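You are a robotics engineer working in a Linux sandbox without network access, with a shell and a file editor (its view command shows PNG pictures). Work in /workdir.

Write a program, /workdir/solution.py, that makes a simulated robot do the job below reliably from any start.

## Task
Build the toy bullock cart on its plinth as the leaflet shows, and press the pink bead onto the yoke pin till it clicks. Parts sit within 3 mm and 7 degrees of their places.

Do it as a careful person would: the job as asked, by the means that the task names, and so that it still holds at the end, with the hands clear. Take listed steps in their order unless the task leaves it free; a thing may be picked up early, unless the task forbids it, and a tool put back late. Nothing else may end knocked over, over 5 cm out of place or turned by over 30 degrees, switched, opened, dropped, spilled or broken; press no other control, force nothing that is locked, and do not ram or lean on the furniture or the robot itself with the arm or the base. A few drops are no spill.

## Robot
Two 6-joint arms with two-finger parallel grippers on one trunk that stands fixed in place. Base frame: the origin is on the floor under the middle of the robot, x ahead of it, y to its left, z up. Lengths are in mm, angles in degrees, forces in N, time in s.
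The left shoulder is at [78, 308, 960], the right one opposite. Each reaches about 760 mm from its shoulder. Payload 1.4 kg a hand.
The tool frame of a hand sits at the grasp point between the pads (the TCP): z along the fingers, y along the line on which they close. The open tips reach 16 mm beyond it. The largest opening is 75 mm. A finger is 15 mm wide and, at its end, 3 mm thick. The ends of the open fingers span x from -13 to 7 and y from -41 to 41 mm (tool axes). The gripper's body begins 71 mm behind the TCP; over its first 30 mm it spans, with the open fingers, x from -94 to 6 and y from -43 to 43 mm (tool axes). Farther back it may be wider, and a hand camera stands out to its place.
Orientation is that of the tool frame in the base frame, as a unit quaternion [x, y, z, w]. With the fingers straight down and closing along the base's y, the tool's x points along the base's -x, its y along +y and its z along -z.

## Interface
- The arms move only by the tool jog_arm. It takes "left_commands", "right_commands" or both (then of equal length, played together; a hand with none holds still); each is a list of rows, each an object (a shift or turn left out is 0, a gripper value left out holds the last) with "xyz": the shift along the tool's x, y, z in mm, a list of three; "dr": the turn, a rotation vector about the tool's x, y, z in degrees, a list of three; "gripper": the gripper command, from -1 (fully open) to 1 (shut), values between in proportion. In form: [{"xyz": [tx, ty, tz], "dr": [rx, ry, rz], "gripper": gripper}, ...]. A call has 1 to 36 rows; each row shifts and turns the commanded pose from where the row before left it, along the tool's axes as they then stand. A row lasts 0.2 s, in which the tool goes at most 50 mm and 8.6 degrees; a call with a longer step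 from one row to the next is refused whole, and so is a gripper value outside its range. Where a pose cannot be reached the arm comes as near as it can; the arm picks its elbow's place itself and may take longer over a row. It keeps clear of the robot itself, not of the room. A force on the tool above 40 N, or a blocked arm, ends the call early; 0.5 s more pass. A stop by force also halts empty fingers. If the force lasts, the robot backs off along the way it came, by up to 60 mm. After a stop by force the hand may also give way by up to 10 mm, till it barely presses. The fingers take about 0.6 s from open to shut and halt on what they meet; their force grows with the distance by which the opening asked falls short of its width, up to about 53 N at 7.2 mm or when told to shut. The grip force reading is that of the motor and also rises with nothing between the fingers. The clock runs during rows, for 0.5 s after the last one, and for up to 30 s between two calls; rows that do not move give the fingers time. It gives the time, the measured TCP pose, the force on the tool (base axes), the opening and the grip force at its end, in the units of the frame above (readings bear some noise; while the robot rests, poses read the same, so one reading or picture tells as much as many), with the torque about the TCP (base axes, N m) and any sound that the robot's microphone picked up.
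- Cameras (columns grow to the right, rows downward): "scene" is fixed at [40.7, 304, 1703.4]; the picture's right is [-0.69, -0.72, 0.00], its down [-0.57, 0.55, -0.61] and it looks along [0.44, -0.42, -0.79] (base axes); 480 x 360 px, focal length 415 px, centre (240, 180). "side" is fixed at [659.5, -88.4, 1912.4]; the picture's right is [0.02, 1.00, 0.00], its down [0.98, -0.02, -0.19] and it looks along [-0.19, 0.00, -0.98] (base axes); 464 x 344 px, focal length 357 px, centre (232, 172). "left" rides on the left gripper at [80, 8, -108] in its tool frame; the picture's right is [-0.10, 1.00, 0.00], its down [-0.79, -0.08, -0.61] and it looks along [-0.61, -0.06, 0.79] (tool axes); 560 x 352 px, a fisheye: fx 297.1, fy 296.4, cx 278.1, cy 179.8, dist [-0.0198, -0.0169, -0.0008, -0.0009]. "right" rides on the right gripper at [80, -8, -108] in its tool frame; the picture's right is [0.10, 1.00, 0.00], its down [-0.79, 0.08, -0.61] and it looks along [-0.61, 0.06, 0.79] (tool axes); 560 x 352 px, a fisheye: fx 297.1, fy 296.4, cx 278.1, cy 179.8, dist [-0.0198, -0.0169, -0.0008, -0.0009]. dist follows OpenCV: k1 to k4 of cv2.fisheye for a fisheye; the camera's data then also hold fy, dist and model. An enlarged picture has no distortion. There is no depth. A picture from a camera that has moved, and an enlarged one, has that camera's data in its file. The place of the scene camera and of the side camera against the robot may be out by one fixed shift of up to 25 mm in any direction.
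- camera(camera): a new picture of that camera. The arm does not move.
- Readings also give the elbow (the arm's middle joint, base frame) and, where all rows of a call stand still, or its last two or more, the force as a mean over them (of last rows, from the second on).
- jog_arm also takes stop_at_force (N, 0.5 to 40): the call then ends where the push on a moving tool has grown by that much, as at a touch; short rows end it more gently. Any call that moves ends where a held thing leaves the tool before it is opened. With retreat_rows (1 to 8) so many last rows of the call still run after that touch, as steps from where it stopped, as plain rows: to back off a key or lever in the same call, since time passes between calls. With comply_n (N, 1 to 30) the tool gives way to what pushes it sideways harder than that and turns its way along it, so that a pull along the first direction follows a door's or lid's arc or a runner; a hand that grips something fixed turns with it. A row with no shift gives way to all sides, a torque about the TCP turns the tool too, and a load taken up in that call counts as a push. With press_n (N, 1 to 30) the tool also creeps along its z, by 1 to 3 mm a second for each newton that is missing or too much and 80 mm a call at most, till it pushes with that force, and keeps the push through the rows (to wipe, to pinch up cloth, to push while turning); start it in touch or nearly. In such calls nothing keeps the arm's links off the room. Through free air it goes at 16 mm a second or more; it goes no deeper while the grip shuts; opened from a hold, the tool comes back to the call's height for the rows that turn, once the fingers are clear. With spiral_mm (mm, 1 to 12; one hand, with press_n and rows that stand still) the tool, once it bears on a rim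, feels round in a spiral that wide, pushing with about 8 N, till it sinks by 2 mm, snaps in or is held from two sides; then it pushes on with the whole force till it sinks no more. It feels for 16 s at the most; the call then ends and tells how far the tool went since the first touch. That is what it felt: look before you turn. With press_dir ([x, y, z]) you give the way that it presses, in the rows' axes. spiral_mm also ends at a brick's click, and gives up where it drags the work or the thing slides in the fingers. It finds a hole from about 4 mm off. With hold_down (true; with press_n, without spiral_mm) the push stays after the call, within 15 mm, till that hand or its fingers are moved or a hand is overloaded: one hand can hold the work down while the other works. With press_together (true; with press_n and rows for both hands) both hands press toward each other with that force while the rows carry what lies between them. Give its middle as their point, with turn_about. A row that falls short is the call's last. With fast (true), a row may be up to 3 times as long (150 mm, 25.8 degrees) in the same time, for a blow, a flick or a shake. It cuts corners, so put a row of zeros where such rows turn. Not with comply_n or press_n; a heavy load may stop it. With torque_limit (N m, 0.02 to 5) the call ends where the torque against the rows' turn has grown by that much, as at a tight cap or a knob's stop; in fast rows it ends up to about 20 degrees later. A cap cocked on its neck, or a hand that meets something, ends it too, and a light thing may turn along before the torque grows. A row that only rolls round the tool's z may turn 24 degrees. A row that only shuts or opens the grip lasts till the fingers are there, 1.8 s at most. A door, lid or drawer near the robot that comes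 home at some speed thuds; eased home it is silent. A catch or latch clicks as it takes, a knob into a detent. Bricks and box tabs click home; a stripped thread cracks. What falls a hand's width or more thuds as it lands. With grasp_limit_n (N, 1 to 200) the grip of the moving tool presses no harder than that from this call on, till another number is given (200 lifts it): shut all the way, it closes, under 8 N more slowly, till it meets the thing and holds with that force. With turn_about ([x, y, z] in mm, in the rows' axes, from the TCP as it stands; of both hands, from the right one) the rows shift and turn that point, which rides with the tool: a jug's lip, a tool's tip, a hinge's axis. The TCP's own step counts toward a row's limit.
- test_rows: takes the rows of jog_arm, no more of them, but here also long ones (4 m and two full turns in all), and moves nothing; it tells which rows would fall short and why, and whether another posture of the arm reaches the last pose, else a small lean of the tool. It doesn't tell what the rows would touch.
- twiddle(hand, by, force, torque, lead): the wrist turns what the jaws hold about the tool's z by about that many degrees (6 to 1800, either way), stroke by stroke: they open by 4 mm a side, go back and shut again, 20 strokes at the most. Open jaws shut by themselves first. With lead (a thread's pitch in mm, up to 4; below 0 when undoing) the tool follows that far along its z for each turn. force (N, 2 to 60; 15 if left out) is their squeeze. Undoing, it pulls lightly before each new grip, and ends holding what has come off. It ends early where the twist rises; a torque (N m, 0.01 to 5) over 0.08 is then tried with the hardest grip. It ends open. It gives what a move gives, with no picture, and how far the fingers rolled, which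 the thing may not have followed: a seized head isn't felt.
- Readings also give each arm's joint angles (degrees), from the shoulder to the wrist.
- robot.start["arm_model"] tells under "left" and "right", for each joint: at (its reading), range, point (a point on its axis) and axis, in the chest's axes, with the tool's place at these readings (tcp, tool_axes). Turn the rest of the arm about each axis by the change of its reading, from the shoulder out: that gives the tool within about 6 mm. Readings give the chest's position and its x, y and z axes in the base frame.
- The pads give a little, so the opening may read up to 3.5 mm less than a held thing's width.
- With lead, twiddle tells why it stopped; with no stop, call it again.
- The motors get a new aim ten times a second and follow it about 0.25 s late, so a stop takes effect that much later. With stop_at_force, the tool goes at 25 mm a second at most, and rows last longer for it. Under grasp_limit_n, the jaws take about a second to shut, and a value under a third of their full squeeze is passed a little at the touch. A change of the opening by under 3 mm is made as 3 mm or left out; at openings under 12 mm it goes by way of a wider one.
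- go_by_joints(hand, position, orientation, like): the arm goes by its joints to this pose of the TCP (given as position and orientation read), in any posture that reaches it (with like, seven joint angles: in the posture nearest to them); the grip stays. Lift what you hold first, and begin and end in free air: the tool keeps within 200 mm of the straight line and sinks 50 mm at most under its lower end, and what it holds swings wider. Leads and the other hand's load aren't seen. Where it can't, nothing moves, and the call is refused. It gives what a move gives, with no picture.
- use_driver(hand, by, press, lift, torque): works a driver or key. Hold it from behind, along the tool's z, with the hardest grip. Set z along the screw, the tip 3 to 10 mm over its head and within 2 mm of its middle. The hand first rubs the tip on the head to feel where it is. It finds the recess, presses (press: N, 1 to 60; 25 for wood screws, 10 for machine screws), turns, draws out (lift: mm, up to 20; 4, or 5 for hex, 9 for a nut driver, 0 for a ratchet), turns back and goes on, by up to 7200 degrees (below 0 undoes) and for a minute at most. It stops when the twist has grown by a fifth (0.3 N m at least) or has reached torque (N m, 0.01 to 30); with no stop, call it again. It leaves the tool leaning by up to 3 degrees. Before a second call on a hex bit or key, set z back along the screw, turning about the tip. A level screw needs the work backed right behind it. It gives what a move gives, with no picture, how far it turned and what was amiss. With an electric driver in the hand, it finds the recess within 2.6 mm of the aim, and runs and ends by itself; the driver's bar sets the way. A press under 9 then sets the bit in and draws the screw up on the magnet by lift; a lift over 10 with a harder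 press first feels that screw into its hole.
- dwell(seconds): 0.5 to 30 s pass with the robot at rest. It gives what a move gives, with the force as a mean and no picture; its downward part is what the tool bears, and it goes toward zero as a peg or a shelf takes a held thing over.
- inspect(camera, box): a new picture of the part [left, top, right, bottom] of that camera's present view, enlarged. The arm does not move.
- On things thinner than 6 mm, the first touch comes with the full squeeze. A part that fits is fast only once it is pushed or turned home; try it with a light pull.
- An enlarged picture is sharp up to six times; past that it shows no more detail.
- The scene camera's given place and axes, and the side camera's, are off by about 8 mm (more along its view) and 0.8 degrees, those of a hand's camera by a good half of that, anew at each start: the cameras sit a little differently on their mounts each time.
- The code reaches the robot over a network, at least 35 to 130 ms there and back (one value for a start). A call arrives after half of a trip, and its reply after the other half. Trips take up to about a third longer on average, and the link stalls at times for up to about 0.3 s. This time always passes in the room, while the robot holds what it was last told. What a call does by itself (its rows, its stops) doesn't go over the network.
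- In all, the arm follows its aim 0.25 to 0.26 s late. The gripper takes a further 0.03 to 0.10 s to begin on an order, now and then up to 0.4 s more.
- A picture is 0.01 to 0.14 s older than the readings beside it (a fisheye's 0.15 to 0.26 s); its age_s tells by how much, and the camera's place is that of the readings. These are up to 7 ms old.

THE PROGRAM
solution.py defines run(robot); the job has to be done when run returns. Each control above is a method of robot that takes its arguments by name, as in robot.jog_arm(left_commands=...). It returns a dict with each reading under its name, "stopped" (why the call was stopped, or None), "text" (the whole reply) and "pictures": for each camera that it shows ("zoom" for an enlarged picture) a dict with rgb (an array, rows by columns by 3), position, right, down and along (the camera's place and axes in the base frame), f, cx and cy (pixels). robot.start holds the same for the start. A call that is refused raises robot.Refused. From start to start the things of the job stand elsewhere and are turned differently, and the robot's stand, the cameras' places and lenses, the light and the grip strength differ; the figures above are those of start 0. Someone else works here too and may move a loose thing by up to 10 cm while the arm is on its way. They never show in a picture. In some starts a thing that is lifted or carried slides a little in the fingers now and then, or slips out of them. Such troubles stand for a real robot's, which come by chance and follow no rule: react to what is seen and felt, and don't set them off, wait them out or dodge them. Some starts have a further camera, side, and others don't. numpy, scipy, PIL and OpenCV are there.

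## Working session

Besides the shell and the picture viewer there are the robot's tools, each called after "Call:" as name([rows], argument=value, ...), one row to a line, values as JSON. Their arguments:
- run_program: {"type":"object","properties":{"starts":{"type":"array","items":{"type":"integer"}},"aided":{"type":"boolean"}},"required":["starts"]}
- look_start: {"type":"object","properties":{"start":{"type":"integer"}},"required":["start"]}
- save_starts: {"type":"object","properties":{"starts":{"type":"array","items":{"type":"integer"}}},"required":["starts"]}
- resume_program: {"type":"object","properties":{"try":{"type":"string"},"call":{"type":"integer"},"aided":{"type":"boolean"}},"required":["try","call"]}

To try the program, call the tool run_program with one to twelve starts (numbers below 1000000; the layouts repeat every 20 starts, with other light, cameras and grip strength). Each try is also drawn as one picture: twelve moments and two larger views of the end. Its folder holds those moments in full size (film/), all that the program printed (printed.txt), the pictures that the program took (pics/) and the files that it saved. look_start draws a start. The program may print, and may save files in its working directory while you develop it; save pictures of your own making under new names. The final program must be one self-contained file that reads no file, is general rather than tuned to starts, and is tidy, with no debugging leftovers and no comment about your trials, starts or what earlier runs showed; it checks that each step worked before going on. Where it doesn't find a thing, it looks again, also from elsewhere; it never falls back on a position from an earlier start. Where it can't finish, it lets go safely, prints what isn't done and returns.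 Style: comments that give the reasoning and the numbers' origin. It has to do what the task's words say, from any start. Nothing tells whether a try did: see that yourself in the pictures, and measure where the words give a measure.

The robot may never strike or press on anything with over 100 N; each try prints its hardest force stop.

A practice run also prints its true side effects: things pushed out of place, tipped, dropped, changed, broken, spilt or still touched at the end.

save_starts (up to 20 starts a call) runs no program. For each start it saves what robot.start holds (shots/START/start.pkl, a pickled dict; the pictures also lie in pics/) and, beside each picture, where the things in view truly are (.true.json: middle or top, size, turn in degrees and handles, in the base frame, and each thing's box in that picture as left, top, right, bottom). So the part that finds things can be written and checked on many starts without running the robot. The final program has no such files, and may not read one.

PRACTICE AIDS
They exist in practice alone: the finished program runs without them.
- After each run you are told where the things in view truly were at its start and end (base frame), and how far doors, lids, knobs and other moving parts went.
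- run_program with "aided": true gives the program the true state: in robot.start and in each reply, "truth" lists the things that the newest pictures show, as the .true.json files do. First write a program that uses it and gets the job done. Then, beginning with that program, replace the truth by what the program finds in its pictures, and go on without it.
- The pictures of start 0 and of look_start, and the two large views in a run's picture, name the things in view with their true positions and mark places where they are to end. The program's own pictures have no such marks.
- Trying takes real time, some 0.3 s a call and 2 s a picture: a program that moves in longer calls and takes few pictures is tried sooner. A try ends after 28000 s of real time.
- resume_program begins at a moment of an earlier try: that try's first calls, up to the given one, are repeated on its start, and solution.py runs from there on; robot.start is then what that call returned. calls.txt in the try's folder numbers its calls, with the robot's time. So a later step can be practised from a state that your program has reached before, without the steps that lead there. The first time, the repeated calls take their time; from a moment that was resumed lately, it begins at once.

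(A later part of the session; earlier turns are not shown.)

```bash
cd /workdir && cat src/g_plan.py
```

```text
# ---------------------------------------------------------------- planning grasps and ways

class Grasps:
    """All ways to hold a kind of part: tool poses in its frame (grasps, symmetric copies), widths and costs."""

    def __init__(self, kind, pinches):
        points, found = kind.shape.points, []
        for point, closing, cost in pinches:
            for side in (1, -1)[:1 if kind.round else 2]:
                across = along(side * np.array(closing), point) @ turn(X, 90 * DEG)
                x, y, z = carry(inverse(across), points).T
                spans = abs(y[np.hypot(x, z) < (7 if cost >= BY_EDGES else 4)])
                width = 2 * spans[spans < max(15, spans.min() + 3)].max()
                near = points[abs(y) > width / 2 - 0.5]
                by_ends = kind.round and not np.any([point[:2], closing[:2]])      # then the copies go all round
                for angle, depth in itertools.product(range(0, 360, 360 if by_ends else 12), (3, 8, 11.5, 13.5)):
                    tool = across @ turn(Y, angle * DEG) @ shift(0, 0, -depth)
                    if self.clears_palm(carry(inverse(tool), points[::5])) and self.fits(carry(inverse(tool), near), width):
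                        found.append((tool, width, cost + 0.8 * (depth / 11.5) ** 6, depth, cost >= BY_EDGES))
        tools, self.widths, self.costs, self.depths, self.by_edges = map(np.array, zip(*found))
        self.tools = kind.copies @ tools[:, None]

    @staticmethod
    def clears_palm(points):
        """The block between the fingers begins 61 mm behind the TCP."""
        x, y, z = points.T
        return np.all(z > np.where((abs(x + 44) < 60) & (abs(y) < 55), -50, -62))

    @staticmethod
    def fits(points, width):
        """Whether fingers that close to that width meet the part nowhere but at the pinch."""
        x, y, z = points.T
        back, front, inner, outer = finger_spans(z)
        gap = abs(y) - width / 2
        return not np.any((z < 17.5) & (x > back - 1.5) & (x < front + 1.5) & (gap > inner + 0.7) & (gap < outer + 8))


def cover_hand():
    """Balls (x, y, z, radius, finger) that cover the hand, with margins that grow away from the fingertips."""
    balls, z = [], 14.0
    while z > -70:
        back, front, _, outer = finger_spans(z)
        radius = max(2, 0.5 * outer)
        balls += [(x, side * (outer - radius), z, radius + 0.5 + 0.05 * (16 - z), side) for side in (1, -1)
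                  for x in np.linspace(back + radius, front - radius, int((front - back) / radius / 1.9) + 1)]
        z -= 1.7 * radius
    balls += [(x, y, -83, 19, 0) for x in (-84, -57, -30, -3) for y in (-39, -13, 13, 39)]
    balls += [(-44, 0, z, 38, 0) for z in (-110, -135)] + [(-44, 0, -166, 54, 0)]
    balls += [(x, 0, -119, 17, 0) for x in (10, 32, 54)] + [(x, y, -114, 21, 0) for x in (72, 84) for y in (-6, 6)]
    return np.array(balls)


HAND_BALLS = cover_hand()
OUTERMOST = np.array([(x, y, -83, 19) for x in (-84, -3) for y in (-39, 39)] + [(-44, 0, -166, 54), (84, 0, -114, 25)])
CHEST_FRONT, CHEST_TOP = 180, 1005      # 10 mm beyond where the robot holds a hand back by itself (found with test_rows)
SHOULDER, LIMB_RADIUS = (75, 305, 975), 55
BACK_OFF = 45       # how far from a grasp the open hand waits


def hand_balls(tools, openings):
    return carry(tools, HAND_BALLS[:, :3] + np.asarray(openings)[..., None, None] / 2 * HAND_BALLS[:, 4:] * Y)


def forearm_balls(side, joints):
    elbow, wrist = (pose[:, None, :3, 3] for pose in link_poses(side, joints)[1:3])
    return wrist + np.linspace(0, 1, 6)[:, None] * (elbow - wrist)


def arm_balls(side, joints, openings):
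    """Centres and radii of the balls of the hand and the forearm, in each of these postures."""
    return (np.hstack([hand_balls(link_poses(side, joints)[-1], openings), forearm_balls(side, joints)]),
            np.r_[HAND_BALLS[:, 3], np.full(6, LIMB_RADIUS)])


def body_gaps(centres, radii):
    """How far each set of balls stays from the robot's chest and shoulders."""
    x, y, z = np.moveaxis(centres, -1, 0)
    shoulder = np.sqrt((x - SHOULDER[0]) ** 2 + (abs(y) - SHOULDER[1]) ** 2 + (z - SHOULDER[2]) ** 2) - LIMB_RADIUS
    return (np.minimum(np.maximum(x - CHEST_FRONT, z - CHEST_TOP), shoulder) - radii).min(-1)


class Room:
    """Tells how far an arm stays from the things on the table, from the table and from the robot's chest."""

    FAR = 30

    def __init__(self, world, without=None):
        things = [thing for thing in world.scenery if isinstance(thing, Thing) and not thing.rides_on(without)]
        self.world, self.without = world, without
        self.points = np.vstack([np.zeros((1, 3))] + [carry(thing.pose(), thing.shape.points) for thing in things])
        # The larger a ball, the thinner the cloud of points that will do for it.
        self.trees = [cKDTree(self.points[np.unique(self.points // size @ (1, 1e4, 1e8), return_index=True)[1]], balanced_tree=False)
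                      for size in (1, 3, 8)]

    def gaps(self, centres, radii, far=FAR):
        heights = centres[..., 2] - self.world.ground(centres, (self.without, self.world.bed))
        gaps, classes = np.minimum((heights - radii).min(1, initial=far), body_gaps(centres, radii)), np.digitize(radii, (8, 25))
        for size in np.unique(classes)[::-1]:
            these, clear = classes == size, gaps > -5
            distances = self.trees[size].query(centres[clear][:, these], distance_upper_bound=radii[these].max() + far)[0]
            gaps[clear] = np.minimum(gaps[clear], (distances - radii[these]).min(1))
        return gaps

    def arm_gaps(self, hand, joints, openings):
        return self.gaps(*arm_balls(hand.side, joints, openings))

    def crowding(self, tools, openings, lift, graze=1.5, exact=True):
        """The cost of tight room for the hand at each of these poses: the open hand comes or goes along its z, the part
        along the lift. The arm is soft, so it may graze things by a little. If not exact, only the ground counts."""
        centres, radii = hand_balls(tools, openings), HAND_BALLS[:, 3]
        back, costs = -BACK_OFF * tools[:, None, :3, 2], np.zeros(len(tools))
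        for move, weight, few in ((0 * back, 4, 1), (0.3 * back, 1, 3), (back, 1, 5), (0 * back + lift, 1, 3))[:4 if exact else 1]:
            keep, these = np.isfinite(costs), (radii > 10) | (np.arange(len(radii)) % few == 0)
            moved = centres[keep][:, these] + move[keep]
            gaps = self.gaps(moved, radii[these], 8) if exact else (moved[..., 2] - self.world.ground(moved) - radii[these]).min(1, initial=8)
            costs[keep] += np.where(gaps > -graze, weight * (np.exp(-gaps / 3) - np.exp(-8 / 3)), np.inf)
        return costs

    def costs(self, hands, tools, openings, station, **options):
        """The cost, by hand and pose, of taking or leaving a part with the tool at these poses."""
        costs = np.array([awkwardness(hand, tools, station.lift(), station.upright) for hand in hands])
        for hand, own in zip(hands, costs):
            these = np.flatnonzero(np.isfinite(own))
            balls = np.hstack([forearm_balls(hand.side, hand.joints_for(tools[these] @ shift(-back * Z))) for back in (0, BACK_OFF)])
            gaps = self.gaps(balls[:, :9], np.full(9, LIMB_RADIUS), 25)
            own[these] += np.where(gaps > 3, 10 * (1 - gaps / 25) ** 2, np.inf)
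        these = np.isfinite(costs).any(0)
        costs[:, these] += self.crowding(tools[these], openings[these], station.lift(), **options)
        return costs


def awkwardness(hand, tools, lift, upright):
    """The cost of the tool's lean, and of the arm's postures as it comes to each of these poses and leaves it.
    Beyond 55 degrees of lean, one finger lies over the part, and the arm's sag makes it drag there."""
    lifts, costs = np.broadcast_to(lift, tools.shape[:-2] + (3,)), hand.strain(hand.joints_for(tools))
    these = np.isfinite(costs) & (tools[..., 2, 2] < 0.1)
    tools, costs[~these] = tools[these], np.inf
    ends = np.array([tools @ shift(-BACK_OFF * Z), shift(lifts[these]) @ tools])
    ends = hand.strain(hand.joints_for(ends)) + 8 * np.maximum(1 - body_gaps(carry(ends, OUTERMOST[:, :3]), OUTERMOST[:, 3]) / 18, 0) ** 2
    lean = angle_between(tools[:, :3, 2], -Z) / DEG
    costs[these] = np.maximum(costs[these], ends.max(0)) + upright * (lean / 45) ** 2 + (np.maximum(lean - 55, 0) / 6) ** 2
    return costs


def outside_cart(points):
    """How far points (in the plinth's frame) lie outside the plinth and the lanes along which the wheels come."""
    flat = points[..., :2]
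    return np.minimum((abs(flat) - PLINTH_HALF).max(-1), (abs(flat - (BED_X, 0)) - (22, 105)).max(-1))


class Station:
    """A pose in which a part rests: on the ground (no base), or fitted to a base along its own z, that deep.
    The tips are the points of the part that go in first; unless given, the end of a peg. Once in, it may have to
    follow the lane of another station. Upright tells how much it matters that the tool is."""

    def __init__(self, base, local, depth=0.0, tips=None, play=0.4, lane=None, upright=1):
        self.base, self.local, self.depth, self.play, self.lane, self.upright = base, local, depth, play, lane, upright
        self.tips = np.array([-depth * Z] if tips is None else tips, float)

    def pose(self):
        return self.local if self.base is None else self.base.pose() @ self.local

    def way_out(self):
        return Z if self.base is None else self.pose()[:3, 2]

    def mouths(self):
        """Where the tips are as they first touch."""
        return carry(self.pose(), self.tips + self.depth * Z)

    def lift(self):
        return (self.depth + 22) * self.way_out()

    def copy_for(self, part):
        """The symmetric copy of this pose that the part is nearest to."""
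        poses = inverse(self.pose() @ part.kind.copies) @ part.pose()
        return part.kind.copies[np.argmax(np.trace(poses, axis1=1, axis2=2))]

    def misfit(self, part):
        """The part's pose relative to its place."""
        return inverse(self.pose()) @ part.pose() @ inverse(self.copy_for(part))

    def miss(self, part):
        """Where its tips are, from their places and along the station's axes."""
        return carry(self.misfit(part), self.tips) - self.tips

    def tilt(self, part):
        misfit = self.misfit(part)
        return angle_between(misfit[:3, 2], Z) if part.kind.round else np.linalg.norm(rotvec(misfit))

    def holds(self, part):
        """Whether the part sits here, with some margin to the 3 mm and 7 degrees that are allowed."""
        if part.name == 'bead':     # loose, it sits only 2 mm higher
            return not part.must_click
        miss = self.miss(part)
        return abs(miss[:, 2]).max() < 2.3 and np.linalg.norm(miss[:, :2], axis=1).max() < 2.2 + self.play and self.tilt(part) < 6 * DEG

    def engages(self, part):
        """Whether the part has at least begun to go in."""
        miss = self.miss(part)
        return (np.all((miss[:, 2] > -4) & (miss[:, 2] < self.depth - 3)) and self.tilt(part) < 14 * DEG
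                and np.linalg.norm(miss[:, :2], axis=1).max() < 2.6 + self.play)

    def local_for(self, part, height):
        """The pose on the base in which the part is in here, that high and turned about its axis as it is."""
        misfit = self.misfit(part)
        return self.local @ shift(height * Z) @ turn(Z, np.arctan2(misfit[1, 0], misfit[0, 0])) @ self.copy_for(part)

    def assume(self, part, height, doubt):
        """Takes the part to be in here, that high give or take the doubt."""
        local, axis = self.local_for(part, height), abs(self.local[:3, 2])
        tilt = min(2.5, 150 * self.play / part.shape.reach)
        part.put(self.base, local, tilt + axis * (4 if part.kind.round else 0.5), self.play + axis * (doubt - self.play))


class Route:
    """The cheapest way to bring a part to one of its goals, if need be by putting it down and taking it anew."""

    REGRASP = 7

    def __init__(self, world, hands, part, goals, spare, makeshift=False):
        self.world, self.hands, self.part, self.goals, self.spare = world, hands, part, goals, spare
        self.room, self.pivot = Room(world, part), None       # the point of the tool about which a part pinched aslant rolls
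        if makeshift not in part.kind.grasps:
            part.kind.grasps[makeshift] = Grasps(part.kind, part.kind.makeshifts if makeshift else part.kind.pinches)
        self.fair_cost = self.REGRASP + 2       # below this, no way by another place is sought
        if goals is None:       # anywhere out of the way
            spots, self.fair_cost = self.spots(part.kind.steady_turns), 30
            self.goals = goals = [spots[int(step * len(spots))] for step in steps(min(len(spots), 24), 1)]
            if not goals:
                raise Trouble(f'there is no room to put the {part.name} down')
        self.grasps, self.stations = part.kind.grasps[makeshift], list(goals)
        self.tables, self.exact = [self.table(goal, True).min(-1) for goal in goals], set(range(len(goals)))

    def opening(self, width, station=None):
        """Fingers that leave a fitted part open less than those that come for a loose one."""
        return np.clip(width + (5 if station in self.goals and station.depth else self.spare), 13, OPEN)

    def table(self, station, exact):
        """Costs by hand, grasp and symmetric copy."""
        tools, shape = (station.pose() @ self.grasps.tools).reshape(-1, 4, 4), self.grasps.tools.shape[:2]
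        openings = self.opening(np.repeat(self.grasps.widths, shape[1]), station)
        return self.room.costs(self.hands, tools, openings, station, exact=exact).reshape(2, *shape) + self.grasps.costs[:, None] / 2

    def spots(self, turns):
        """Free, level places within easy reach, with the part turned in these ways; and the free holes made for it."""
        world, shape, cell = self.world, self.part.shape, 5
        if self.part.large:
            return [Station(None, pose) for pose in world.plinth_stops]
        grid = np.stack(np.meshgrid(np.arange(150, 800, cell), np.arange(-750, 750, cell), 0.0, indexing='ij'), -1)[:, :, 0]
        grid[..., 2] = levels = world.ground(grid)
        clear = world.on_table(grid, (22, 45)) & (levels == cv2.erode(levels, None))
        for pose in world.plinth.pose(), world.plinth_place:
            clear &= outside_cart(carry(inverse(pose), grid)) > 8

        def cells(points):
            return tuple(np.moveaxis(np.clip(np.round((points - grid[0, 0])[..., :2] / cell), 0, np.array(levels.shape) - 1), -1, 0).astype(int))

        points = self.room.trees[1].data
        clear[cells(points[points[:, 2] > levels[cells(points)] + 3])] = False
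        room = cell * cv2.distanceTransform(np.uint8(clear), cv2.DIST_L2, 5)
        places, turns = grid[::2, ::2][room[::2, ::2] > 8], turns @ shift(-shape.middle)
        handy = abs(np.hypot(places[:, 0] - 60, abs(places[:, 1]) - 300) - 420)
        places, handy = places[handy < 200], handy[handy < 200]
        outlines = carry(turns, shape.points[(steps(40, 1) * len(shape.points)).astype(int)])
        free = np.array([room[cells(places[:, None] + outline)].min(1) for outline in outlines])
        worth = np.where(free.max(0) > 8, np.minimum(free, 50).mean(0) - 0.2 * handy, -np.inf)
        stations = [Station(tray, pose, -shape.points[:, 2].min()) for tray, pose in self.part.homes
                    if self.part not in world.racked
                    and self.room.trees[0].query(carry(tray.pose() @ pose, 20 * Z))[0] > 14]
        for side in (1, 1, 1, -1, -1, -1, -1, 0, 0):        # some for each hand, some between them
            here = np.where(side * places[:, 1] > 0 if side else abs(places[:, 1]) < 220, worth, -np.inf)
            if here.max(initial=-np.inf) > -np.inf:
                best = here.argmax()
                worth[np.linalg.norm(places - places[best], axis=1) < 70] = -np.inf
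                stations += [Station(None, pose) for pose in world.settle(shape, shift(places[best]) @ turns[free[:, best] > 8])]
        return stations

    def best(self, first_costs):
        """The number of the best next station and the whole cost, given what it costs to get to each station."""
        totals = first_costs(True)
        if totals[:len(self.goals)].min() < self.fair_cost:
            return totals[:len(self.goals)].argmin(), totals[:len(self.goals)].min()
        if len(self.stations) == len(self.goals):
            self.stations += self.spots(self.part.kind.steady_turns)
            self.tables += [self.table(station, False).min(-1) for station in self.stations[len(self.goals):]]
        while True:
            tables = np.array(self.tables)
            to_go = np.where(np.arange(len(tables)) < len(self.goals), 0, np.inf)
            for _ in range(3):
                holding = (tables + to_go[:, None, None]).min(0)
                to_go = np.minimum(to_go, (tables + holding).min((1, 2)) + self.REGRASP)
            totals = first_costs(False) + to_go
            chain = [totals.argmin()]
            while chain[-1] >= len(self.goals) and len(chain) < 4:
                chain.append(np.argmin((tables[chain[-1]] + tables).min((1, 2)) + to_go + np.isin(range(len(tables)), chain) * 99))
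            if self.exact.issuperset(chain) or totals.min() == np.inf:
                return chain[0], totals.min()
            for number in set(chain) - self.exact:
                self.tables[number] = self.table(self.stations[number], True).min(-1)
                self.exact.add(number)

    def pick(self, station):
        """How tight the room is, the hand, the grasp's width and its tool pose (in the part's frame) to take the part.
        A grasp that has been used before has evidently not done the job, so others are preferred."""
        table = np.where(self.part.kind.alike, self.table(station, True), np.inf)
        for hand, grasp in self.part.grips:
            changes = inverse(grasp) @ self.grasps.tools
            distances = np.linalg.norm(changes[..., :3, 3], axis=-1) / 12 + np.linalg.norm(changes[..., :3, :3] - np.eye(3), axis=(2, 3))
            table[self.hands.index(hand)] += 3 * np.exp(-distances.min(1, keepdims=True) / 0.6)
        number, cost = self.best(lambda _: (table.min(-1) + np.array(self.tables)).min((1, 2)))
        if cost == np.inf:
            return None
        hand, grasp, copy = np.unravel_index(np.argmin(table + self.tables[number][..., None]), table.shape)
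        self.cost, self.next = cost, self.stations[number]  # DEV
        self.pivot = self.grasps.depths[grasp] * Z if self.grasps.by_edges[grasp] else None
        width, tool = self.grasps.widths[grasp], self.grasps.tools[grasp, copy]
        tightness = self.room.crowding(station.pose() @ tool[None], self.opening(width[None], station), station.lift())[0]
        return tightness, self.hands[hand], width, tool

    def put(self, hand):
        """The next station for the part as it really sits in the hand, and the symmetric copy to go for."""
        tools, known, self.room = self.part.kind.copies @ inverse(self.part.local), {}, Room(self.world, self.part)

        def costs(number):
            station, exact = self.stations[number], number in self.exact
            if (number, exact) not in known:
                openings = np.full(len(tools), self.opening(hand.width + 1, station))
                known[number, exact] = self.room.costs([hand], station.pose() @ tools, openings, station, graze=4, exact=exact)[0]
            return known[number, exact]

        number, cost = self.best(lambda _: np.array([costs(number).min() for number in range(len(self.stations))]))
        if cost < np.inf:
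            return self.stations[number], self.part.kind.copies[costs(number).argmin()]
        # It is held so awkwardly that it can only be let go just above a free place, however it may then fall.
        for station in self.spots(turn(Z, np.arange(-60, 61, 30) * DEG) @ frame(self.part.pose()[:3, :3])):
            for height in (0, 6, 14) * (not station.depth):
                tool = shift(height * Z) @ station.pose() @ inverse(self.part.local)
                if self.room.costs([hand], tool[None], np.array([hand.width + 8]), station, graze=4)[0, 0] < np.inf:
                    return Station(None, shift(height * Z) @ station.pose()), np.eye(4)
        raise Trouble(f'there is no place for the {self.part.name} as it is held')
```

```bash
cd /workdir && ls runs/033_start44 && ls runs/033_start44/pics | head -8 && ls runs/033_start44/pics | wc -l && sed -n 1,3p runs/033_start44/calls.txt | cut -c1-600 && sed -n 40,44p runs/033_start44/calls.txt | cut -c1-700 && cat hook.py build.py x4.py dev.py
```

```text
calls.txt
ck
film
film.png
log.txt
o
pics
printed.txt
replies.pkl
solution.py
000_left.json
000_left.png
000_right.json
000_right.png
000_scene.json
000_scene.png
000_side.json
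000_side.png
822
1 3.8 s jog_arm
2 7.4 s jog_arm
3 7.5 s inspect
40 108.0 s inspect
41 109.6 s jog_arm
42 111.0 s jog_arm
43 112.9 s jog_arm
44 116.0 s jog_arm
"""dev hook: appended to the built solution; records replies, draws pictures, logs"""
import sys,os,time,pickle,numpy as np,cv2
sys.path.insert(0,'/workdir')
import dev
LOG=[]
class Rec:
    def __init__(s,robot): s.robot=robot; s.start=robot.start; s.Refused=robot.Refused; s.n=0; s.t=0; s.t0=time.time(); s.limit=json.load(open('/workdir/plan.json')).get('limit',9000); s.f=open('replies.pkl','wb'); pickle.dump(('start',{},robot.start),s.f)
    def __getattr__(s,name):
        def call(**k):
            if time.time()-s.t0>s.limit: raise TimeoutError
            r=getattr(s.robot,name)(**k); s.n+=1; s.t=r.get('t',s.t); pickle.dump((name,k,r),s.f); s.f.flush(); s.last=r; return r
        return call
class Replay:
    class Refused(Exception): pass
    def __init__(s,run,upto=10**9): s.f=open('/workdir/runs/%s/replies.pkl'%run,'rb'); s.start=pickle.load(s.f)[2]; s.n=0; s.t=0; s.upto=upto
    def __getattr__(s,name):
        def call(**k):
            if s.n>=s.upto: raise EOFError
            n,k0,r=pickle.load(s.f); s.n+=1; s.t=r.get('t',s.t); s.last=r
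            if n!=name: raise EOFError('diverged at %d: %s vs %s'%(s.n,n,name))
            return r
        return call
def install(ns,robot,draw='o'):
    t0=time.time(); np.set_printoptions(suppress=True,linewidth=200,legacy='1.25')
    LOG[:]=[open('log.txt','w')]
    def log(*w):
        print('[%d %.0f/%.0f]'%(robot.n,robot.t,time.time()-t0),*w,flush=True,file=LOG[0])
        if w and w[0]=='TROUBLE': print(robot.n,*w[1:])
    ns['log']=log
    if draw: os.makedirs(draw,exist_ok=True)
    look=ns['Robot'].read
    def look2(self,picture,*focus):
        p=look(self,picture,*focus); camera=p.camera
        if draw:
            p.raw=robot.last['pictures']['zoom']['rgb']
            im=dev.overlay(self.world,p,scale=1.5,flip=camera.hand is not None,edges=getattr(p,'edges',[]))
            cv2.imwrite('%s/%04d.jpg'%(draw,robot.n),im[...,::-1],[1,88])
        log('    look',camera.name,'j%d'%p.jolt,' '.join('%s %.2f'%(t.name.split()[-1][:5],v) for t,v in p.support.items() if t in focus or v<.45 and t.name!='finger'))
        return p
    ns['Robot'].read=look2
    find=ns['World'].find
    def find2(self,thing,odds,allowed,*a):
        del ns['DEBUG'][:]; r=find(self,thing,odds,allowed,*a); b=sorted(ns['DEBUG'],key=lambda d:-d[3])[:2]
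        log('    find',thing.name,r,(thing.middle().round(),thing.pose()[:3,2].round(2)) if r else '',['%.0f %.2f %.0f'%d[1:4] for d in b]); return r
    ns['World'].find=find2
    return log


import io,types,traceback,json,glob
def dump(ns,job,path):
    class P(pickle.Pickler):
        def persistent_id(s,o):
            if isinstance(o,(Rec,Replay)): return ('robot',)
            if isinstance(o,type) and ns.get(o.__name__) is o and o.__module__==ns['Job'].__module__: return ('class',o.__name__)
            for k,v in named.items():
                if o is v: return ('obj',k)
        def reducer_override(s,o):
            if type(o).__module__==ns['Job'].__module__ and ns.get(type(o).__name__) is type(o):
                return (blank,(type(o),),o.__dict__)
            return NotImplemented
    w=job.world; named={}
    for k,v in w.kinds.items(): named['k'+k]=v; named['s'+k]=v.shape
    ids={id(v):k for k,v in named.items()}
    def pid(s,o):
        if isinstance(o,(Rec,Replay)): return ('robot',)
        if isinstance(o,type) and ns.get(o.__name__) is o and o.__module__==ns['Job'].__module__: return ('class',o.__name__)
        if id(o) in ids: return ('obj',ids[id(o)])
    P.persistent_id=pid
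    P(open(path,'wb')).dump(job)
def blank(c): return object.__new__(c)
def load(ns,robot,path):
    kinds=ns['make_kinds']()
    class U(pickle.Unpickler):
        def persistent_load(s,p):
            if p[0]=='robot': return robot
            if p[0]=='class': return ns[p[1]]
            return kinds[p[1][1:]] if p[1][0]=='k' else kinds[p[1][1:]].shape
    return U(open(path,'rb')).load()
def main(ns,robot,draw='o'):
    robot=Rec(robot); log=install(ns,robot,draw); os.makedirs('ck',exist_ok=True); job=None
    t=robot.start.get('t',0)
    if t>0:   # resumed: take the checkpoint with this robot time
        for f in sorted(glob.glob('/workdir/runs/*/ck/*.json'),reverse=True):
            c=json.load(open(f))
            if c['start']==os.getcwd().split('start')[-1] and abs(c['t']-t)<0.06:
                job=load(ns,robot,f[:-5]+'.pkl'); robot.n=c['n']; robot.t=t; log('resumed',f); break
        else: print('no checkpoint for t',t); return
    def checkpoint(job):
        dump(ns,job,'ck/%04d.pkl'%robot.n); json.dump(dict(t=robot.t,n=robot.n,start=os.getcwd().split('start')[-1]),open('ck/%04d.json'%robot.n,'w')); log('CHECKPOINT',robot.n,len(job.fitted))
    ns['checkpoint']=checkpoint
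    job=job or ns['Job'](robot)
    try: ns.get('experiment',ns['Job'].build)(job); end='DONE'
    except Exception as e: traceback.print_exc(file=LOG[0]); end='FAILED %r'%e
    log(end); print(end,'fitted',len(job.fitted),'calls',robot.n,'t %.0f'%robot.t)
import sys,dev
tail=open(sys.argv[1]).read() if len(sys.argv)>1 else ''
open('/workdir/solution.py','w').write(dev.source()+tail)


def experiment(job):
    import os, json, sys
    start = os.getcwd().split('start')[-1]
    plan = json.load(open('/workdir/plan.json'))
    plan = plan.get(start, plan.get('all', {}))
    if 'only' in plan:
        if not job.plinth_ready:
            try:
                job.place_plinth()
            except Trouble as trouble:
                log('TROUBLE', trouble); job.free_hands(False); job.place_plinth()
        steps = {name: stations for name, stations in leaflet_steps(job.world)}
        old = dict(job.steps)
        job.steps = [(name, old.get(name, steps[name])[:count]) for name, count in plan['only']]
    job.PATIENCE = plan.get('patience', 4)
    while True:
        try:
            job.build()
            return job.stand_clear()
        except Trouble:
            name = job.next_step()[0]
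            log('TROUBLE', 'giving up on', name)
            if name in ('plinth', 'bed', 'check') or not plan.get('skip'):
                raise
            job.steps = [step for step in job.steps if step[0] != name]
            job.free_hands(True)


def run(robot):
    import sys; sys.path.insert(0,'/workdir'); import hook
    hook.main(globals(),robot)
"""dev loader: concatenates src/*.py (tunable numbers marked with ~) into one namespace"""
import re,glob,pickle,json,os,numpy as np,cv2
NUM=re.compile(r'~(-?\d+\.\d+)')
def source(upto='z'):
    return ''.join(NUM.sub(r'\1',open(f).read()) for f in sorted(glob.glob('/workdir/src/*.py')) if os.path.basename(f)[0]<=upto)
def load(upto='z'):
    open('/tmp/sol_%s.py'%upto,'w').write(source(upto))
    ns={}; exec(compile(source(upto),'/tmp/sol_%s.py'%upto,'exec'),ns); return ns
def pk(f): return pickle.load(open(f if f.endswith('.pkl') else f+'.pkl','rb'))
def truth(s):
    th={}
    for f in glob.glob(f'/workdir/shots/{s%20}/pics/*.true.json'):
        for t in json.load(open(f))['things']: th[(t['name'],tuple(t['centre']))]=t
    return list(th.values())
def overlay(B,pic,things=None,scale=2,flip=True,edges=None,crop=None,found=True):
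    im=cv2.resize(np.clip(getattr(pic,'raw',pic.rgb),0,255).astype(np.uint8),None,fx=scale,fy=scale,interpolation=cv2.INTER_CUBIC)
    if edges is None: edges=B.edges(pic,things or B.scenery,1500)
    for e in edges:
        tr=np.ones(len(e))
        if found and len(e):
            e.measure(); e.evidence(np.zeros(6),1.2); tr=e.trust
        for p,t in zip(e.pixels,tr):
            cv2.circle(im,tuple(int(v) for v in ((p+.5)*scale-.5)*16),int(16*max(0.7,scale*.5)),(0,255,255) if t>.5 else (255,0,255),-1,cv2.LINE_AA,4)
    if crop is not None:
        p=np.vstack([e.pixels for e in edges if e.thing in crop] or [np.array([[0,0],[50,50]])])*scale; lo=np.maximum(p.min(0)-20,0).astype(int); hi=(p.max(0)+20).astype(int); im=im[lo[1]:hi[1],lo[0]:hi[0]]
    return np.ascontiguousarray(im[::-1,::-1]) if flip else im
def sheet(ims,out,cols,cell=None,names=None):
    if cell: ims=[cv2.resize(i,None,fx=cell/max(i.shape[:2]),fy=cell/max(i.shape[:2]),interpolation=cv2.INTER_AREA) for i in ims]
    w=max(i.shape[1] for i in ims);h=max(i.shape[0] for i in ims);R=(len(ims)+cols-1)//cols
    T=np.zeros((h*R,w*cols,3),np.uint8)
    for k,i in enumerate(ims):
        y,x=k//cols*h,k%cols*w; T[y:y+i.shape[0],x:x+i.shape[1]]=i
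        if names: cv2.putText(T,str(names[k]),(x+3,y+14),0,.5,(0,0,0),3); cv2.putText(T,str(names[k]),(x+3,y+14),0,.5,(255,255,0),1)
    cv2.imwrite('/workdir/v/'+out+'.png',T[...,::-1])
```

```bash
cd /workdir && cat src/c_sight.py src/d_search.py
```

```text
# ---------------------------------------------------------------- belief: where things are, and how sure that is

class Node:
    """A frame that hangs on a parent frame. Its uncertain numbers are a slice of the belief's state."""

    def __init__(self, belief, name, shape=None, size=6):
        self.belief, self.name, self.shape = belief, name, shape
        self.parent, self.local = None, np.eye(4)
        self.slots = slice(len(belief.spread), len(belief.spread) + size)
        belief.spread = np.pad(belief.spread, (0, size))
        belief.nodes.append(self)

    def pose(self):
        return self.local if self.parent is None else self.parent.pose() @ self.local

    def middle(self):
        return carry(self.pose(), self.shape.middle)

    def rides_on(self, other):
        return self is other or (self.parent is not None and self.parent.rides_on(other))

    def motion(self):
        """How each number of the state turns and shifts this frame (about the base frame's origin)."""
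        motion = np.zeros((6, len(self.belief.spread))) if self.parent is None else self.parent.motion()
        if self.slots.stop > self.slots.start:
            motion[:, self.slots] += adjoint(self.pose())
        return motion

    def correct(self, step):
        self.local = self.local @ small_pose(step)

    def put(self, parent, local, degrees, mm):
        """Forgets all that was known: the frame now stands at that pose on the parent, give or take so much."""
        self.parent, self.local = parent, local
        self.belief.spread[self.slots], self.belief.spread[:, self.slots] = 0, 0
        self.loosen(degrees, mm)

    def loosen(self, degrees, mm, about=None):
        """Allows for a chance turn and shift: one figure each, or three along the parent's axes."""
        if about is None:
            about = np.zeros(3) if self.shape is None else self.shape.middle
        axes = adjoint(frame(self.local[:3, :3].T, about)) * np.r_[np.ones(3) * degrees * DEG, np.ones(3) * mm]
        self.belief.spread[self.slots, self.slots] += axes @ axes.T

    def hand_over(self, parent):
        """Hangs the frame on another parent where it stands; what is known of its pose is kept."""
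        pose, change = self.pose(), np.eye(len(self.belief.spread))
        motion = self.motion() - (0 if parent is None else parent.motion())
        change[self.slots] = adjoint(inverse(pose)) @ motion
        self.belief.spread = change @ self.belief.spread @ change.T
        self.parent, self.local = parent, pose if parent is None else inverse(parent.pose()) @ pose

    def motion_against(self, other, point):
        """As motion, but relative to another frame and about a point."""
        return adjoint(shift(-point)) @ (self.motion() - (0 if other is None else other.motion()))

    def doubt(self, other, point):
        """The covariance of one of its points relative to another frame."""
        motion = self.motion_against(other, point)[3:]
        return motion @ self.belief.spread @ motion.T


def opponent(colours):
    """Logarithmic brightness, red against green and yellow against blue. Differences ignore a colour cast."""
    return np.log(colours + 12) @ np.array([[1 / 3, 1, 0.5], [1 / 3, -1, 0.5], [1 / 3, 0, -1]], np.float32)


PAINT_TABLE = np.array(list(PAINTS.values()), np.float32)
PAINT_COLOUR = opponent(PAINT_TABLE[:, :3])


class View:
    """The geometry of an enlarged picture, taken or only planned; those have no distortion."""

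    def __init__(self, camera, focal, centre, size):
        self.camera, self.focal, self.centre, self.size = camera, focal, np.array(centre), np.array(size)

    def project(self, points):
        """Pixels and depths of points."""
        seen = carry(inverse(self.camera.pose()), points)
        return seen[..., :2] / np.maximum(seen[..., 2:], 1) * self.focal + self.centre, seen[..., 2]

    def rays(self, pixels):
        return unit(np.c_[(pixels - self.centre) / self.focal, np.ones(len(pixels))]) @ self.camera.pose()[:3, :3].T

    def level_points(self, pixels, height):
        """Where the rays through these pixels come down to that height."""
        eye, rays = self.camera.pose()[:3, 3], self.rays(pixels)
        return eye + rays * (height - eye[2]) / np.minimum(rays[:, 2:], -0.05)

    def holds(self, pixels, margin=0):
        return np.all((pixels >= margin) & (pixels <= self.size - 1 - margin), -1)

    def may_show(self, thing):
        pixel, depth = self.project(thing.middle())
        reach = thing.shape.reach
        return depth > -reach and (depth < 1.5 * reach or self.holds(pixel, -1.5 * self.focal * reach / depth))


class Picture(View):
    def __init__(self, data, camera, blur=0.8):
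        super().__init__(camera, data['f'], (data['cx'] - 0.5, data['cy'] - 0.5), data['rgb'].shape[1::-1])
        self.rgb, self.smaller = cv2.GaussianBlur(data['rgb'].astype(np.float32), (0, 0), blur), {1: self}
        # Most of a picture is plain, so the median change of colour is its grain.
        self.grain = max(1.2, np.median(np.linalg.norm(self.rgb[::5, 2::3] - self.rgb[::5, :-2:3], axis=-1)) ** 0.6 * 1.25)

    def reduced(self, size):
        if size not in self.smaller:
            small = cv2.resize(self.rgb, None, fx=1 / size, fy=1 / size, interpolation=cv2.INTER_AREA)
            cx, cy = (self.centre + 0.5) / size
            self.smaller[size] = Picture({'rgb': small, 'f': self.focal / size, 'cx': cx, 'cy': cy}, self.camera, 0.5)
        return self.smaller[size]


def sample(image, pixels):
    pixels = pixels.astype(np.float32)
    return cv2.remap(image, pixels[..., 0], pixels[..., 1], cv2.INTER_LINEAR, borderMode=cv2.BORDER_REPLICATE)


class Edges:
    """The edge points of one thing that should show in a picture, with the paints on their two sides."""

    REACH = 9       # pixels searched on either side

    def __init__(self, picture, thing, stage, number, count):
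        self.picture, self.thing, self.middle = picture, thing, thing.middle()
        pose, camera = thing.pose(), picture.camera.pose()
        eye = camera[:3, 3]
        points, tangents, shows, lengths = thing.shape.outline(carry(inverse(pose), eye))
        index = np.flatnonzero(shows)
        points = carry(pose, points[index])
        pixels, depths = picture.project(points)
        runs = picture.project(points + 0.1 * tangents[index] @ pose[:3, :3].T)[0] - pixels
        lengths = 10 * np.linalg.norm(runs, axis=1) * lengths[index] * (picture.holds(pixels, 4) & (depths > 30))
        keep = thing.shape.lots[index] < lengths / max(3, lengths.sum() / count)
        index, points, pixels, depths = index[keep], points[keep], pixels[keep], depths[keep]
        normals = unit(runs[keep][:, ::-1] * [1, -1])

        # One ray through each point tells whether it is hidden, one on either side what lies there.
        hits = stage.cast(picture.rays(np.vstack([pixels, pixels - 1.3 * normals, pixels + 1.3 * normals])))
        distance, owner, paint, facing = (hit.reshape(3, len(points), *hit.shape[1:]) for hit in hits)
        behind = distance - np.linalg.norm(points - eye, axis=1)
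        slack = 1 + 8 * depths / picture.focal
        own = (owner[1:] == number) & (abs(behind[1:]) < 2.5 * slack)
        differs = (paint[1] != paint[2]) | (dot(facing[1], facing[2]) < np.cos(28 * DEG)) | (own[0] != own[1])
        keep = (behind[0] > -0.6) & own.any(0) & differs & np.all(own | (behind[1:] > -slack), 0)
        self.index, self.points, self.pixels, self.normals = index[keep], points[keep], pixels[keep], normals[keep]
        self.paints, self.scale = paint[1:, keep], picture.focal / depths[keep]
        self.outward = (own[0] * 1.0 - own[1])[keep]

        # How each point moves in the picture, and along its normal, as the thing turns about its middle and shifts.
        slope = np.dstack([np.tile(np.eye(2), (len(self), 1, 1)), (picture.centre - self.pixels) / picture.focal])
        slope = slope * self.scale[:, None, None] @ camera[:3, :3].T
        self.flow = np.dstack([np.cross((self.points - self.middle)[:, None], slope), slope])
        self.rows = (self.normals[..., None] * self.flow).sum(1)
        self.jump = PAINT_COLOUR[self.paints[1]] - PAINT_COLOUR[self.paints[0]]
        self.vary = np.sqrt((PAINT_TABLE[self.paints, 3:] ** 2).sum(0))
        self.plain = (self.paints[0] == self.paints[1])      # a mere crease may not show at all
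        self.vary[self.plain] = 0.5, 0.15
        self.worth = np.where(self.plain, 0.25, 1.0)

    def __len__(self):
        return len(self.points)

    def likeness(self, jumps):
        """From 0 to 1: how like the expected edge these changes of colour are (points, candidates, 3)."""
        hue, expected = jumps[..., 1:], self.jump[:, None, 1:]
        # Glare and shade wash hues out, so a good part of the expected change of hue is enough.
        share = np.clip(dot(hue, expected) / (dot(expected, expected) + 1e-6), 0.45, 1.1)
        miss = hue - share[..., None] * expected
        odd = dot(miss, miss) / self.vary[:, 1:] ** 2 + ((jumps[..., 0] - 0.8 * self.jump[:, :1]) / self.vary[:, :1]) ** 2
        strength = jumps[..., 0] ** 2 + 2 * dot(hue, hue)
        faint = 0.004 + 0.03 * (self.jump[:, :1] ** 2 + 2 * dot(expected, expected)) * (self.paints.min(0) > 0)[:, None]
        return strength / (strength + faint) / (1 + odd / 6) ** 3

    def measure(self):
        """Finds, along each normal, the places where the colour changes fastest."""
        offsets = np.arange(-self.REACH - 2, self.REACH + 3)
        line = self.pixels[:, None] + offsets[:, None] * self.normals[:, None]
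        sideways = (self.normals[:, ::-1] * [1.2, -1.2])[:, None]
        colours = sum(sample(self.picture.rgb, line + k * sideways) for k in (-1, 0, 1)) / 3
        # Glare turns any paint white; where it lies on both sides, no edge can show.
        glare = colours[:, [self.REACH - 1, self.REACH + 5]].min(-1) > 185
        self.vary[glare.any(1)] = 1, 0.5
        self.worth[glare.all(1)] = 0.1
        change = colours[:, 2:] - colours[:, :-2]
        grey = change.mean(-1, keepdims=True)
        change = np.linalg.norm(grey + 1.5 * (change - grey), axis=-1)
        before, here, after = change[:, :-2], change[:, 1:-1], change[:, 2:]
        peak = (here > before) & (here >= after) & self.picture.holds(line[:, 2:-2], 2)
        self.places = offsets[2:-2] + peak * 0.5 * (after - before) / np.maximum(2 * here - before - after, 1e-6)
        colours = opponent(colours)
        self.weights = peak * self.likeness(colours[:, 4:] - colours[:, :-4]) / (1 + (4 * self.picture.grain / (here + 0.01)) ** 4)

    def evidence(self, move, blur):
        """What the edges found near the places expected after that move say, as information matrix and vector."""
        miss = self.places - (self.rows @ move)[:, None]
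        chances = self.weights * np.exp(-0.5 * (miss / blur) ** 2)
        total = chances.sum(1)
        self.trust = total / (total + 0.08)
        self.support = self.trust @ self.worth / self.worth.sum()
        return self.weigh(self.trust, dot(chances, self.places) / (total + 1e-9), blur)

    def weigh(self, trust, offsets, blur):
        # The model's own faults don't average out, so many points count for no more than forty.
        weights = trust * np.sqrt(self.worth) / (0.25 * blur ** 2 + (0.12 * self.scale) ** 2) * min(1, 40 / len(self))
        # Blur makes an outline half a pixel too fat or thin, and a model's size is known to 0.7 % only;
        # neither must be taken for nearness.
        rows = np.c_[self.rows, 0.5 * self.outward, 0.007 * dot(self.normals, self.pixels - self.pixels.mean(0))]
        matrix, vector = rows.T * weights @ rows, rows.T * weights @ offsets
        tie = matrix[:6, 6:] @ np.linalg.inv(matrix[6:, 6:] + np.eye(2))
        matrix, vector = matrix[:6, :6] - tie @ matrix[6:, :6], vector[:6] - tie @ vector[6:]
        # Nor does any outline tell a pose better than to 0.1 mm, and 0.25 mm at its ends.
        seen = self.points.mean(0)
        faults = adjoint(shift(seen - self.middle)) * np.repeat([0.25 / np.linalg.norm(self.points - seen, axis=1).max(), 0.1], 3)
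        damp = np.linalg.inv(np.eye(6) + matrix @ faults @ faults.T)
        return damp @ matrix, damp @ vector

    def agreement(self, colours, moves, step):
        """How much of the outline meets edges in a blurred picture, for each set of moves (points, sets, 2)."""
        pixels, across = self.pixels[:, None] + moves, (0.7 * step + 1) * self.normals[:, None]
        scores = self.likeness(sample(colours, pixels + across) - sample(colours, pixels - across))
        return self.worth @ np.where(self.picture.holds(pixels), scores, 0.15)


class Belief:
    """One Kalman filter over the poses of all things, hands and cameras, fed with the edges in pictures."""

    GOOD, FAIR = 0.62, 0.4      # outlines that fit have 0.6 to 0.9 of their edges found, false ones mostly under 0.35

    def __init__(self):
        self.nodes, self.spread = [], np.zeros((0, 0))
        self.scenery = []       # all that has a shape and a known place

    def correct(self, step):
        for node in self.nodes:
            if step[node.slots].any():
                node.correct(step[node.slots])

    def remember(self):
        return [(node, dict(vars(node))) for node in self.nodes], self.spread.copy(), list(self.scenery)

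    def restore(self, memory):
        for node, state in memory[0]:
            vars(node).update(state)
        self.spread, self.scenery = memory[1].copy(), list(memory[2])

    def edges(self, picture, things, count):
        shown = [thing for thing in self.scenery if picture.may_show(thing)]
        if not shown:
            return []
        stage = Stage([(thing.shape, thing.pose()) for thing in shown], picture.camera.pose()[:3, 3])
        edges = [Edges(picture, thing, stage, shown.index(thing), count) for thing in things if thing in shown]
        return [e for e in edges if e.worth.sum() >= 8]

    def foresee(self, view, things):
        """Narrows the belief as a picture would in which the usual share of edges is found."""
        for e in self.edges(view, things, 80):
            motion, matrix = e.thing.motion_against(view.camera, e.middle), e.weigh(0.6, np.zeros(len(e)), 1.2)[0]
            reach = self.spread @ motion.T
            self.spread = self.spread - reach @ np.linalg.solve(np.eye(6) + matrix @ motion @ reach, matrix) @ reach.T

    def track(self, picture, things):
        """Corrects the belief by a picture. Returns the edges of each thing that should show."""
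        moved = self.rough_fit(picture, things)
        moved, self.spread, edges = self.fit(picture, things, self.spread, moved,
                                             [(3.5, 3, 2.5, 2), (2.5, 1.8, 1.4), (1.5, 1.2, 1.2)], 450)
        return edges

    def fit(self, picture, things, spread, moved, rounds, count):
        """An iterated Kalman update, begun that far from the prior. Each round finds the edges anew and then
        narrows down on them. Returns the whole step made in the state, the new covariance and the edges."""
        for blurs in rounds:
            edges = self.edges(picture, things, count)
            if not edges:
                self.correct(-moved)
                return 0 * moved, spread, []
            for e in edges:
                e.measure()
            motion = np.vstack([e.thing.motion_against(picture.camera, e.middle) for e in edges])
            reach = spread @ motion.T
            doubt, start, move = motion @ reach, -motion @ moved, np.zeros(len(motion))
            for blur in blurs:
                matrix, vector = np.zeros_like(doubt), np.zeros_like(move)
                for k, e in enumerate(edges):
                    own = slice(6 * k, 6 * k + 6)
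                    evidence = e.evidence(move[own], blur)
                    if e.support > self.FAIR - 0.05 * blur:
                        matrix[own, own], vector[own] = evidence
                gain = np.linalg.inv(np.eye(len(move)) + matrix @ doubt)
                pull = gain @ (vector - matrix @ start)
                move = start + doubt @ pull
            self.correct(reach @ pull - moved)
            moved = reach @ pull
        spread = spread - reach @ gain @ matrix @ reach.T
        return moved, (spread + spread.T) / 2, edges

    def rough_fit(self, picture, things):
        """Brings the outlines to within a few pixels. Returns the step made in the state.

        Each thing in turn, the plainest first, is slid over the picture as far as its doubt allows, with all
        that would have to move along. The best few places are tried out in a reduced picture."""
        moved, spread, done = np.zeros(len(self.spread)), self.spread, set()
        edges = self.edges(picture, things, 100)
        while any(e.thing not in done for e in edges):
            leader = max((e for e in edges if e.thing not in done), key=lambda e: e.worth.sum() * np.ptp(e.pixels, axis=0).min())
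            done.add(leader.thing)
            motions = {e: e.thing.motion_against(picture.camera, e.middle) for e in edges}
            slide = leader.flow.mean(0) @ motions[leader]
            doubt = slide @ spread @ slide.T
            rows = leader.rows @ motions[leader]
            scatter = np.sqrt(np.quantile(dot(rows @ spread, rows), 0.8))
            if scatter < 2.5:
                continue
            radius = min(3.5 * np.sqrt(np.linalg.eigvalsh(doubt)[-1]) + 3, 250)
            step = np.clip(radius / 11, 1.5, max(1.5, np.ptp(leader.pixels, axis=0).max() / 20, radius / 25))
            shifts = step * (np.argwhere(np.ones((2 * int(radius / step) + 1,) * 2)) - int(radius / step))
            doubt += np.eye(2) * (step / 2) ** 2
            far = dot(shifts @ np.linalg.inv(doubt), shifts)
            shifts, far = shifts[far < 14], far[far < 14]
            states = spread @ slide.T @ np.linalg.inv(doubt)
            group = []
            for e in edges:
                own = e.flow.mean(0) @ motions[e]
                if e is leader or np.trace(own @ states @ doubt @ (own @ states).T) > 0.75 * np.trace(own @ spread @ own.T):
                    group.append(e)
            colours = opponent(cv2.GaussianBlur(picture.rgb, (0, 0), 0.45 * step))
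            scores = sum(e.agreement(colours, np.swapaxes(e.flow @ (motions[e] @ states) @ shifts.T, 1, 2), step) for e in group)
            scores = scores / sum(e.worth.sum() for e in group) - 0.003 * far
            usual, top, tries = np.median(scores), scores.max(), []
            sizes = [size for size in (4, 2) if scatter > 3 * size and np.ptp(leader.pixels, axis=0).max() > 25 * size] + [1]
            group = [e.thing for e in group]
            while len(tries) < 3 and scores.max() >= top - 0.35 * (top - usual):
                best = np.argmax(scores)
                scores[np.linalg.norm(shifts - shifts[best], axis=1) < 3.5 * step] = -1
                tried = states @ shifts[best]
                self.correct(tried)
                for size in sizes:
                    tried, after, found = self.fit(picture.reduced(size), group, spread, tried, [(4, 3, 2.5, 2, 1.5)], 120)
                support = sum(e.support * e.worth.sum() for e in found) / (sum(e.worth.sum() for e in found) + 3)
                tries.append((support - 0.003 * far[best], tried, after))
                self.correct(-tried)
                if support > self.GOOD:
                    break
            support, tried, after = max(tries, key=lambda one: one[0])
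            if support > self.FAIR:
                self.correct(tried)
                moved, spread = moved + tried, after
                edges = self.edges(picture, things, 100)
        return moved


# ---------------------------------------------------------------- finding a thing whose place is unknown

class Odds:
    """For each pixel and paint: the log odds that it shows this paint and not what is known to be there."""

    CELL = 4        # the known things are drawn with one ray for so many pixels each way

    def __init__(self, picture, known):
        self.picture, self.eye = picture, picture.camera.pose()[:3, 3]
        colours = opponent(picture.rgb)
        # Each paint may be seen in plain light, in shadow or in glare.
        self.chances = np.dstack([self.chance(colours, paint, 0, 1) + 0.4 * self.chance(colours, paint, -0.6, 0.9)
                                  + 0.1 * self.chance(colours, paint, 0.45, 0.55) for paint in range(len(PAINTS))])
        count = -(-picture.size // self.CELL)
        cells = np.stack(np.meshgrid(*[np.arange(n) for n in count]), -1).reshape(-1, 2)
        self.rays = picture.rays((cells + 0.5) * self.CELL - 0.5).reshape(*count[::-1], 3)
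        self.depth, self.paint = np.full(count[::-1], 1e5), np.zeros(count[::-1], int)
        self.add(known)

    @staticmethod
    def chance(colours, paint, lighter, strength):
        usual, (light, hue) = PAINT_COLOUR[paint], 0.8 * PAINT_TABLE[paint, 3:]
        # Glare and shade change how strong a hue is far more than which hue it is.
        way, across = (unit(usual[1:]), 0.04 + 0.2 * hue) if np.linalg.norm(usual[1:]) > 0.1 else (X[:2], hue)
        axes = np.array([[1 / light, 0, 0], [0, *way / hue], [0, -way[1] / across, way[0] / across]], np.float32)
        miss = (colours - np.float32([usual[0] + lighter, *strength * usual[1:]])) @ axes.T
        return 1 / np.float32(light * hue * across) / (1 + dot(miss, miss) / 7) ** 5

    def add(self, things):
        """Takes in more known things."""
        for thing in things:
            reach = np.arcsin(min(1, thing.shape.reach / np.linalg.norm(thing.middle() - self.eye)))
            cells = np.nonzero(angle_between(self.rays, thing.middle() - self.eye) < (reach if reach < 1.5 else np.pi))
            depth, _, paint, _ = Stage([(thing.shape, thing.pose())], self.eye).cast(self.rays[cells])
            self.paint[cells] = np.where(depth < self.depth[cells], paint, self.paint[cells])
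            self.depth[cells] = np.minimum(depth, self.depth[cells])
        shares = np.eye(len(PAINTS), dtype=np.float32)[self.paint]
        shares = np.minimum(1, 4 * cv2.GaussianBlur(shares, (0, 0), 0.8))
        shares = cv2.resize(shares, None, fx=self.CELL, fy=self.CELL)[:self.picture.size[1], :self.picture.size[0]]
        # Anything may show in the room around and on the printed leaflet, so a match counts for little there.
        dull = np.where(np.isin(list(PAINTS), ('blue', 'pink', 'red', 'orange')), 0.3, 1).astype(np.float32)
        most = 3 - 2.8 * np.maximum(dull * shares[..., [PAINT_NUMBER['unknown']]], shares[..., [PAINT_NUMBER['paper']]])
        shares += 0.3 * np.isin(list(PAINTS), ('unknown', 'table'))
        self.odds = np.clip(np.log(self.chances / (shares * self.chances).max(-1, keepdims=True)), -1.5, most)
        self.blurred = {}

    def maps(self, blur):
        blur = 2.0 ** np.round(np.log2(max(blur, 0.5)))
        if blur not in self.blurred:
            self.blurred[blur] = cv2.blur(self.odds, (2 * int(1.3 * blur) + 1,) * 2)
        return self.blurred[blur]

    def seeds(self, shape, allowed, count):
        """Points on the rays through the likeliest patches of the shape's paints."""
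        height = TABLE_TOP + 4 + np.ptp(shape.points, axis=0).min() / 2
        points = self.eye + self.rays * (height - self.eye[2]) / np.minimum(self.rays[..., 2:], -0.05)
        usable = allowed(points)
        if not usable.any():
            return []
        shares = np.bincount(np.concatenate([shape.face(way)[1] for way in (100, 150, 190)]), minlength=len(PAINTS)) / 300
        odds = cv2.resize(self.odds[..., shares > 0.08].max(-1), points.shape[1::-1], interpolation=cv2.INTER_AREA)
        scale = self.picture.focal / np.median(self.picture.project(points[usable])[1]) / self.CELL
        odds = np.where(usable, cv2.GaussianBlur(odds, (0, 0), max(0.5, 0.22 * shape.reach * scale)), -9)
        seeds = []
        while len(seeds) < count and odds.max() > 0.05:
            seeds.append(points[np.unravel_index(np.argmax(odds), odds.shape)])
            odds[np.linalg.norm(points - seeds[-1], axis=-1) < 0.8 * shape.reach + 6] = -9
        return seeds

    def score(self, shape, poses, blur):
        """The odds summed over the area (mm²) that the shape would cover in each pose; blur is in mm."""
        toward = carry(inverse(poses), self.eye[None])[:, 0] - shape.middle
        ways, which = np.unique(np.argmax(toward @ SPREAD_OUT.T, 1), return_inverse=True)
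        points, paints, areas = (np.array(part)[which] for part in zip(*map(shape.face, ways)))
        points = carry(poses, points)
        pixels, depths = self.picture.project(points)
        inside = self.picture.holds(pixels)
        column, row = np.moveaxis(np.where(inside[..., None], pixels + 0.5, 0).astype(int), -1, 0)
        shows = inside & (np.linalg.norm(points - self.eye, axis=-1) < self.depth[row // self.CELL, column // self.CELL] + 8)
        return areas * np.mean(shows * self.maps(blur * self.picture.focal / np.mean(depths))[row, column, paints], 1)

    def best_poses(self, shape, turns, seed, settle, count):
        """The best few distinct poses near a seed, among those turns and small changes of them, with their scores."""
        def placed(turns, middles):
            return settle(shift(middles) @ turns @ shift(-shape.middle))

        step, random = 0.16 * shape.reach + 0.8, np.random.default_rng(0)
        grid = np.array([(x, y, 0) for x in range(-3, 4) for y in range(-3, 4) if x * x + y * y < 11]) * step
        # Standing and lying poses differ in height; each is moved along the line of sight to the seed.
        heights = carry(placed(turns, seed), shape.middle[None])[:, 0, 2:]
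        middles = self.eye + (seed - self.eye) * (heights - self.eye[2]) / (seed[2] - self.eye[2])
        poses = placed(turns[:, None], middles[:, None] + grid)
        scores = self.score(shape, poses.reshape(-1, 4, 4), step / 2).reshape(len(turns), -1)
        poses = poses[np.arange(len(turns)), scores.argmax(1)][np.argsort(-scores.max(1))[:16]]
        for size in (0.6, 0.4, 0.25, 0.15):
            changes = random.normal(size=(len(poses), 24, 3)) * size * (np.arange(24) > 0)[:, None]
            tried = placed(turn(Z, 14 * DEG * changes[..., 2]) @ frame(poses[:, None, :3, :3]),
                           carry(poses, shape.middle[None]) + step * changes * (1, 1, 0))
            scores = self.score(shape, tried.reshape(-1, 4, 4), step * size / 2).reshape(len(poses), -1)
            poses = tried[np.arange(len(poses)), scores.argmax(1)]
        best = []
        for score, pose in sorted(zip(scores.max(1), poses), key=lambda one: -one[0]):
            if len(best) < count and all(np.linalg.norm(carry(pose, shape.extremes) - carry(other, shape.extremes), axis=1).mean()
                                         > 0.3 * shape.reach for _, other in best):
                best.append((score, pose))
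        return best
```

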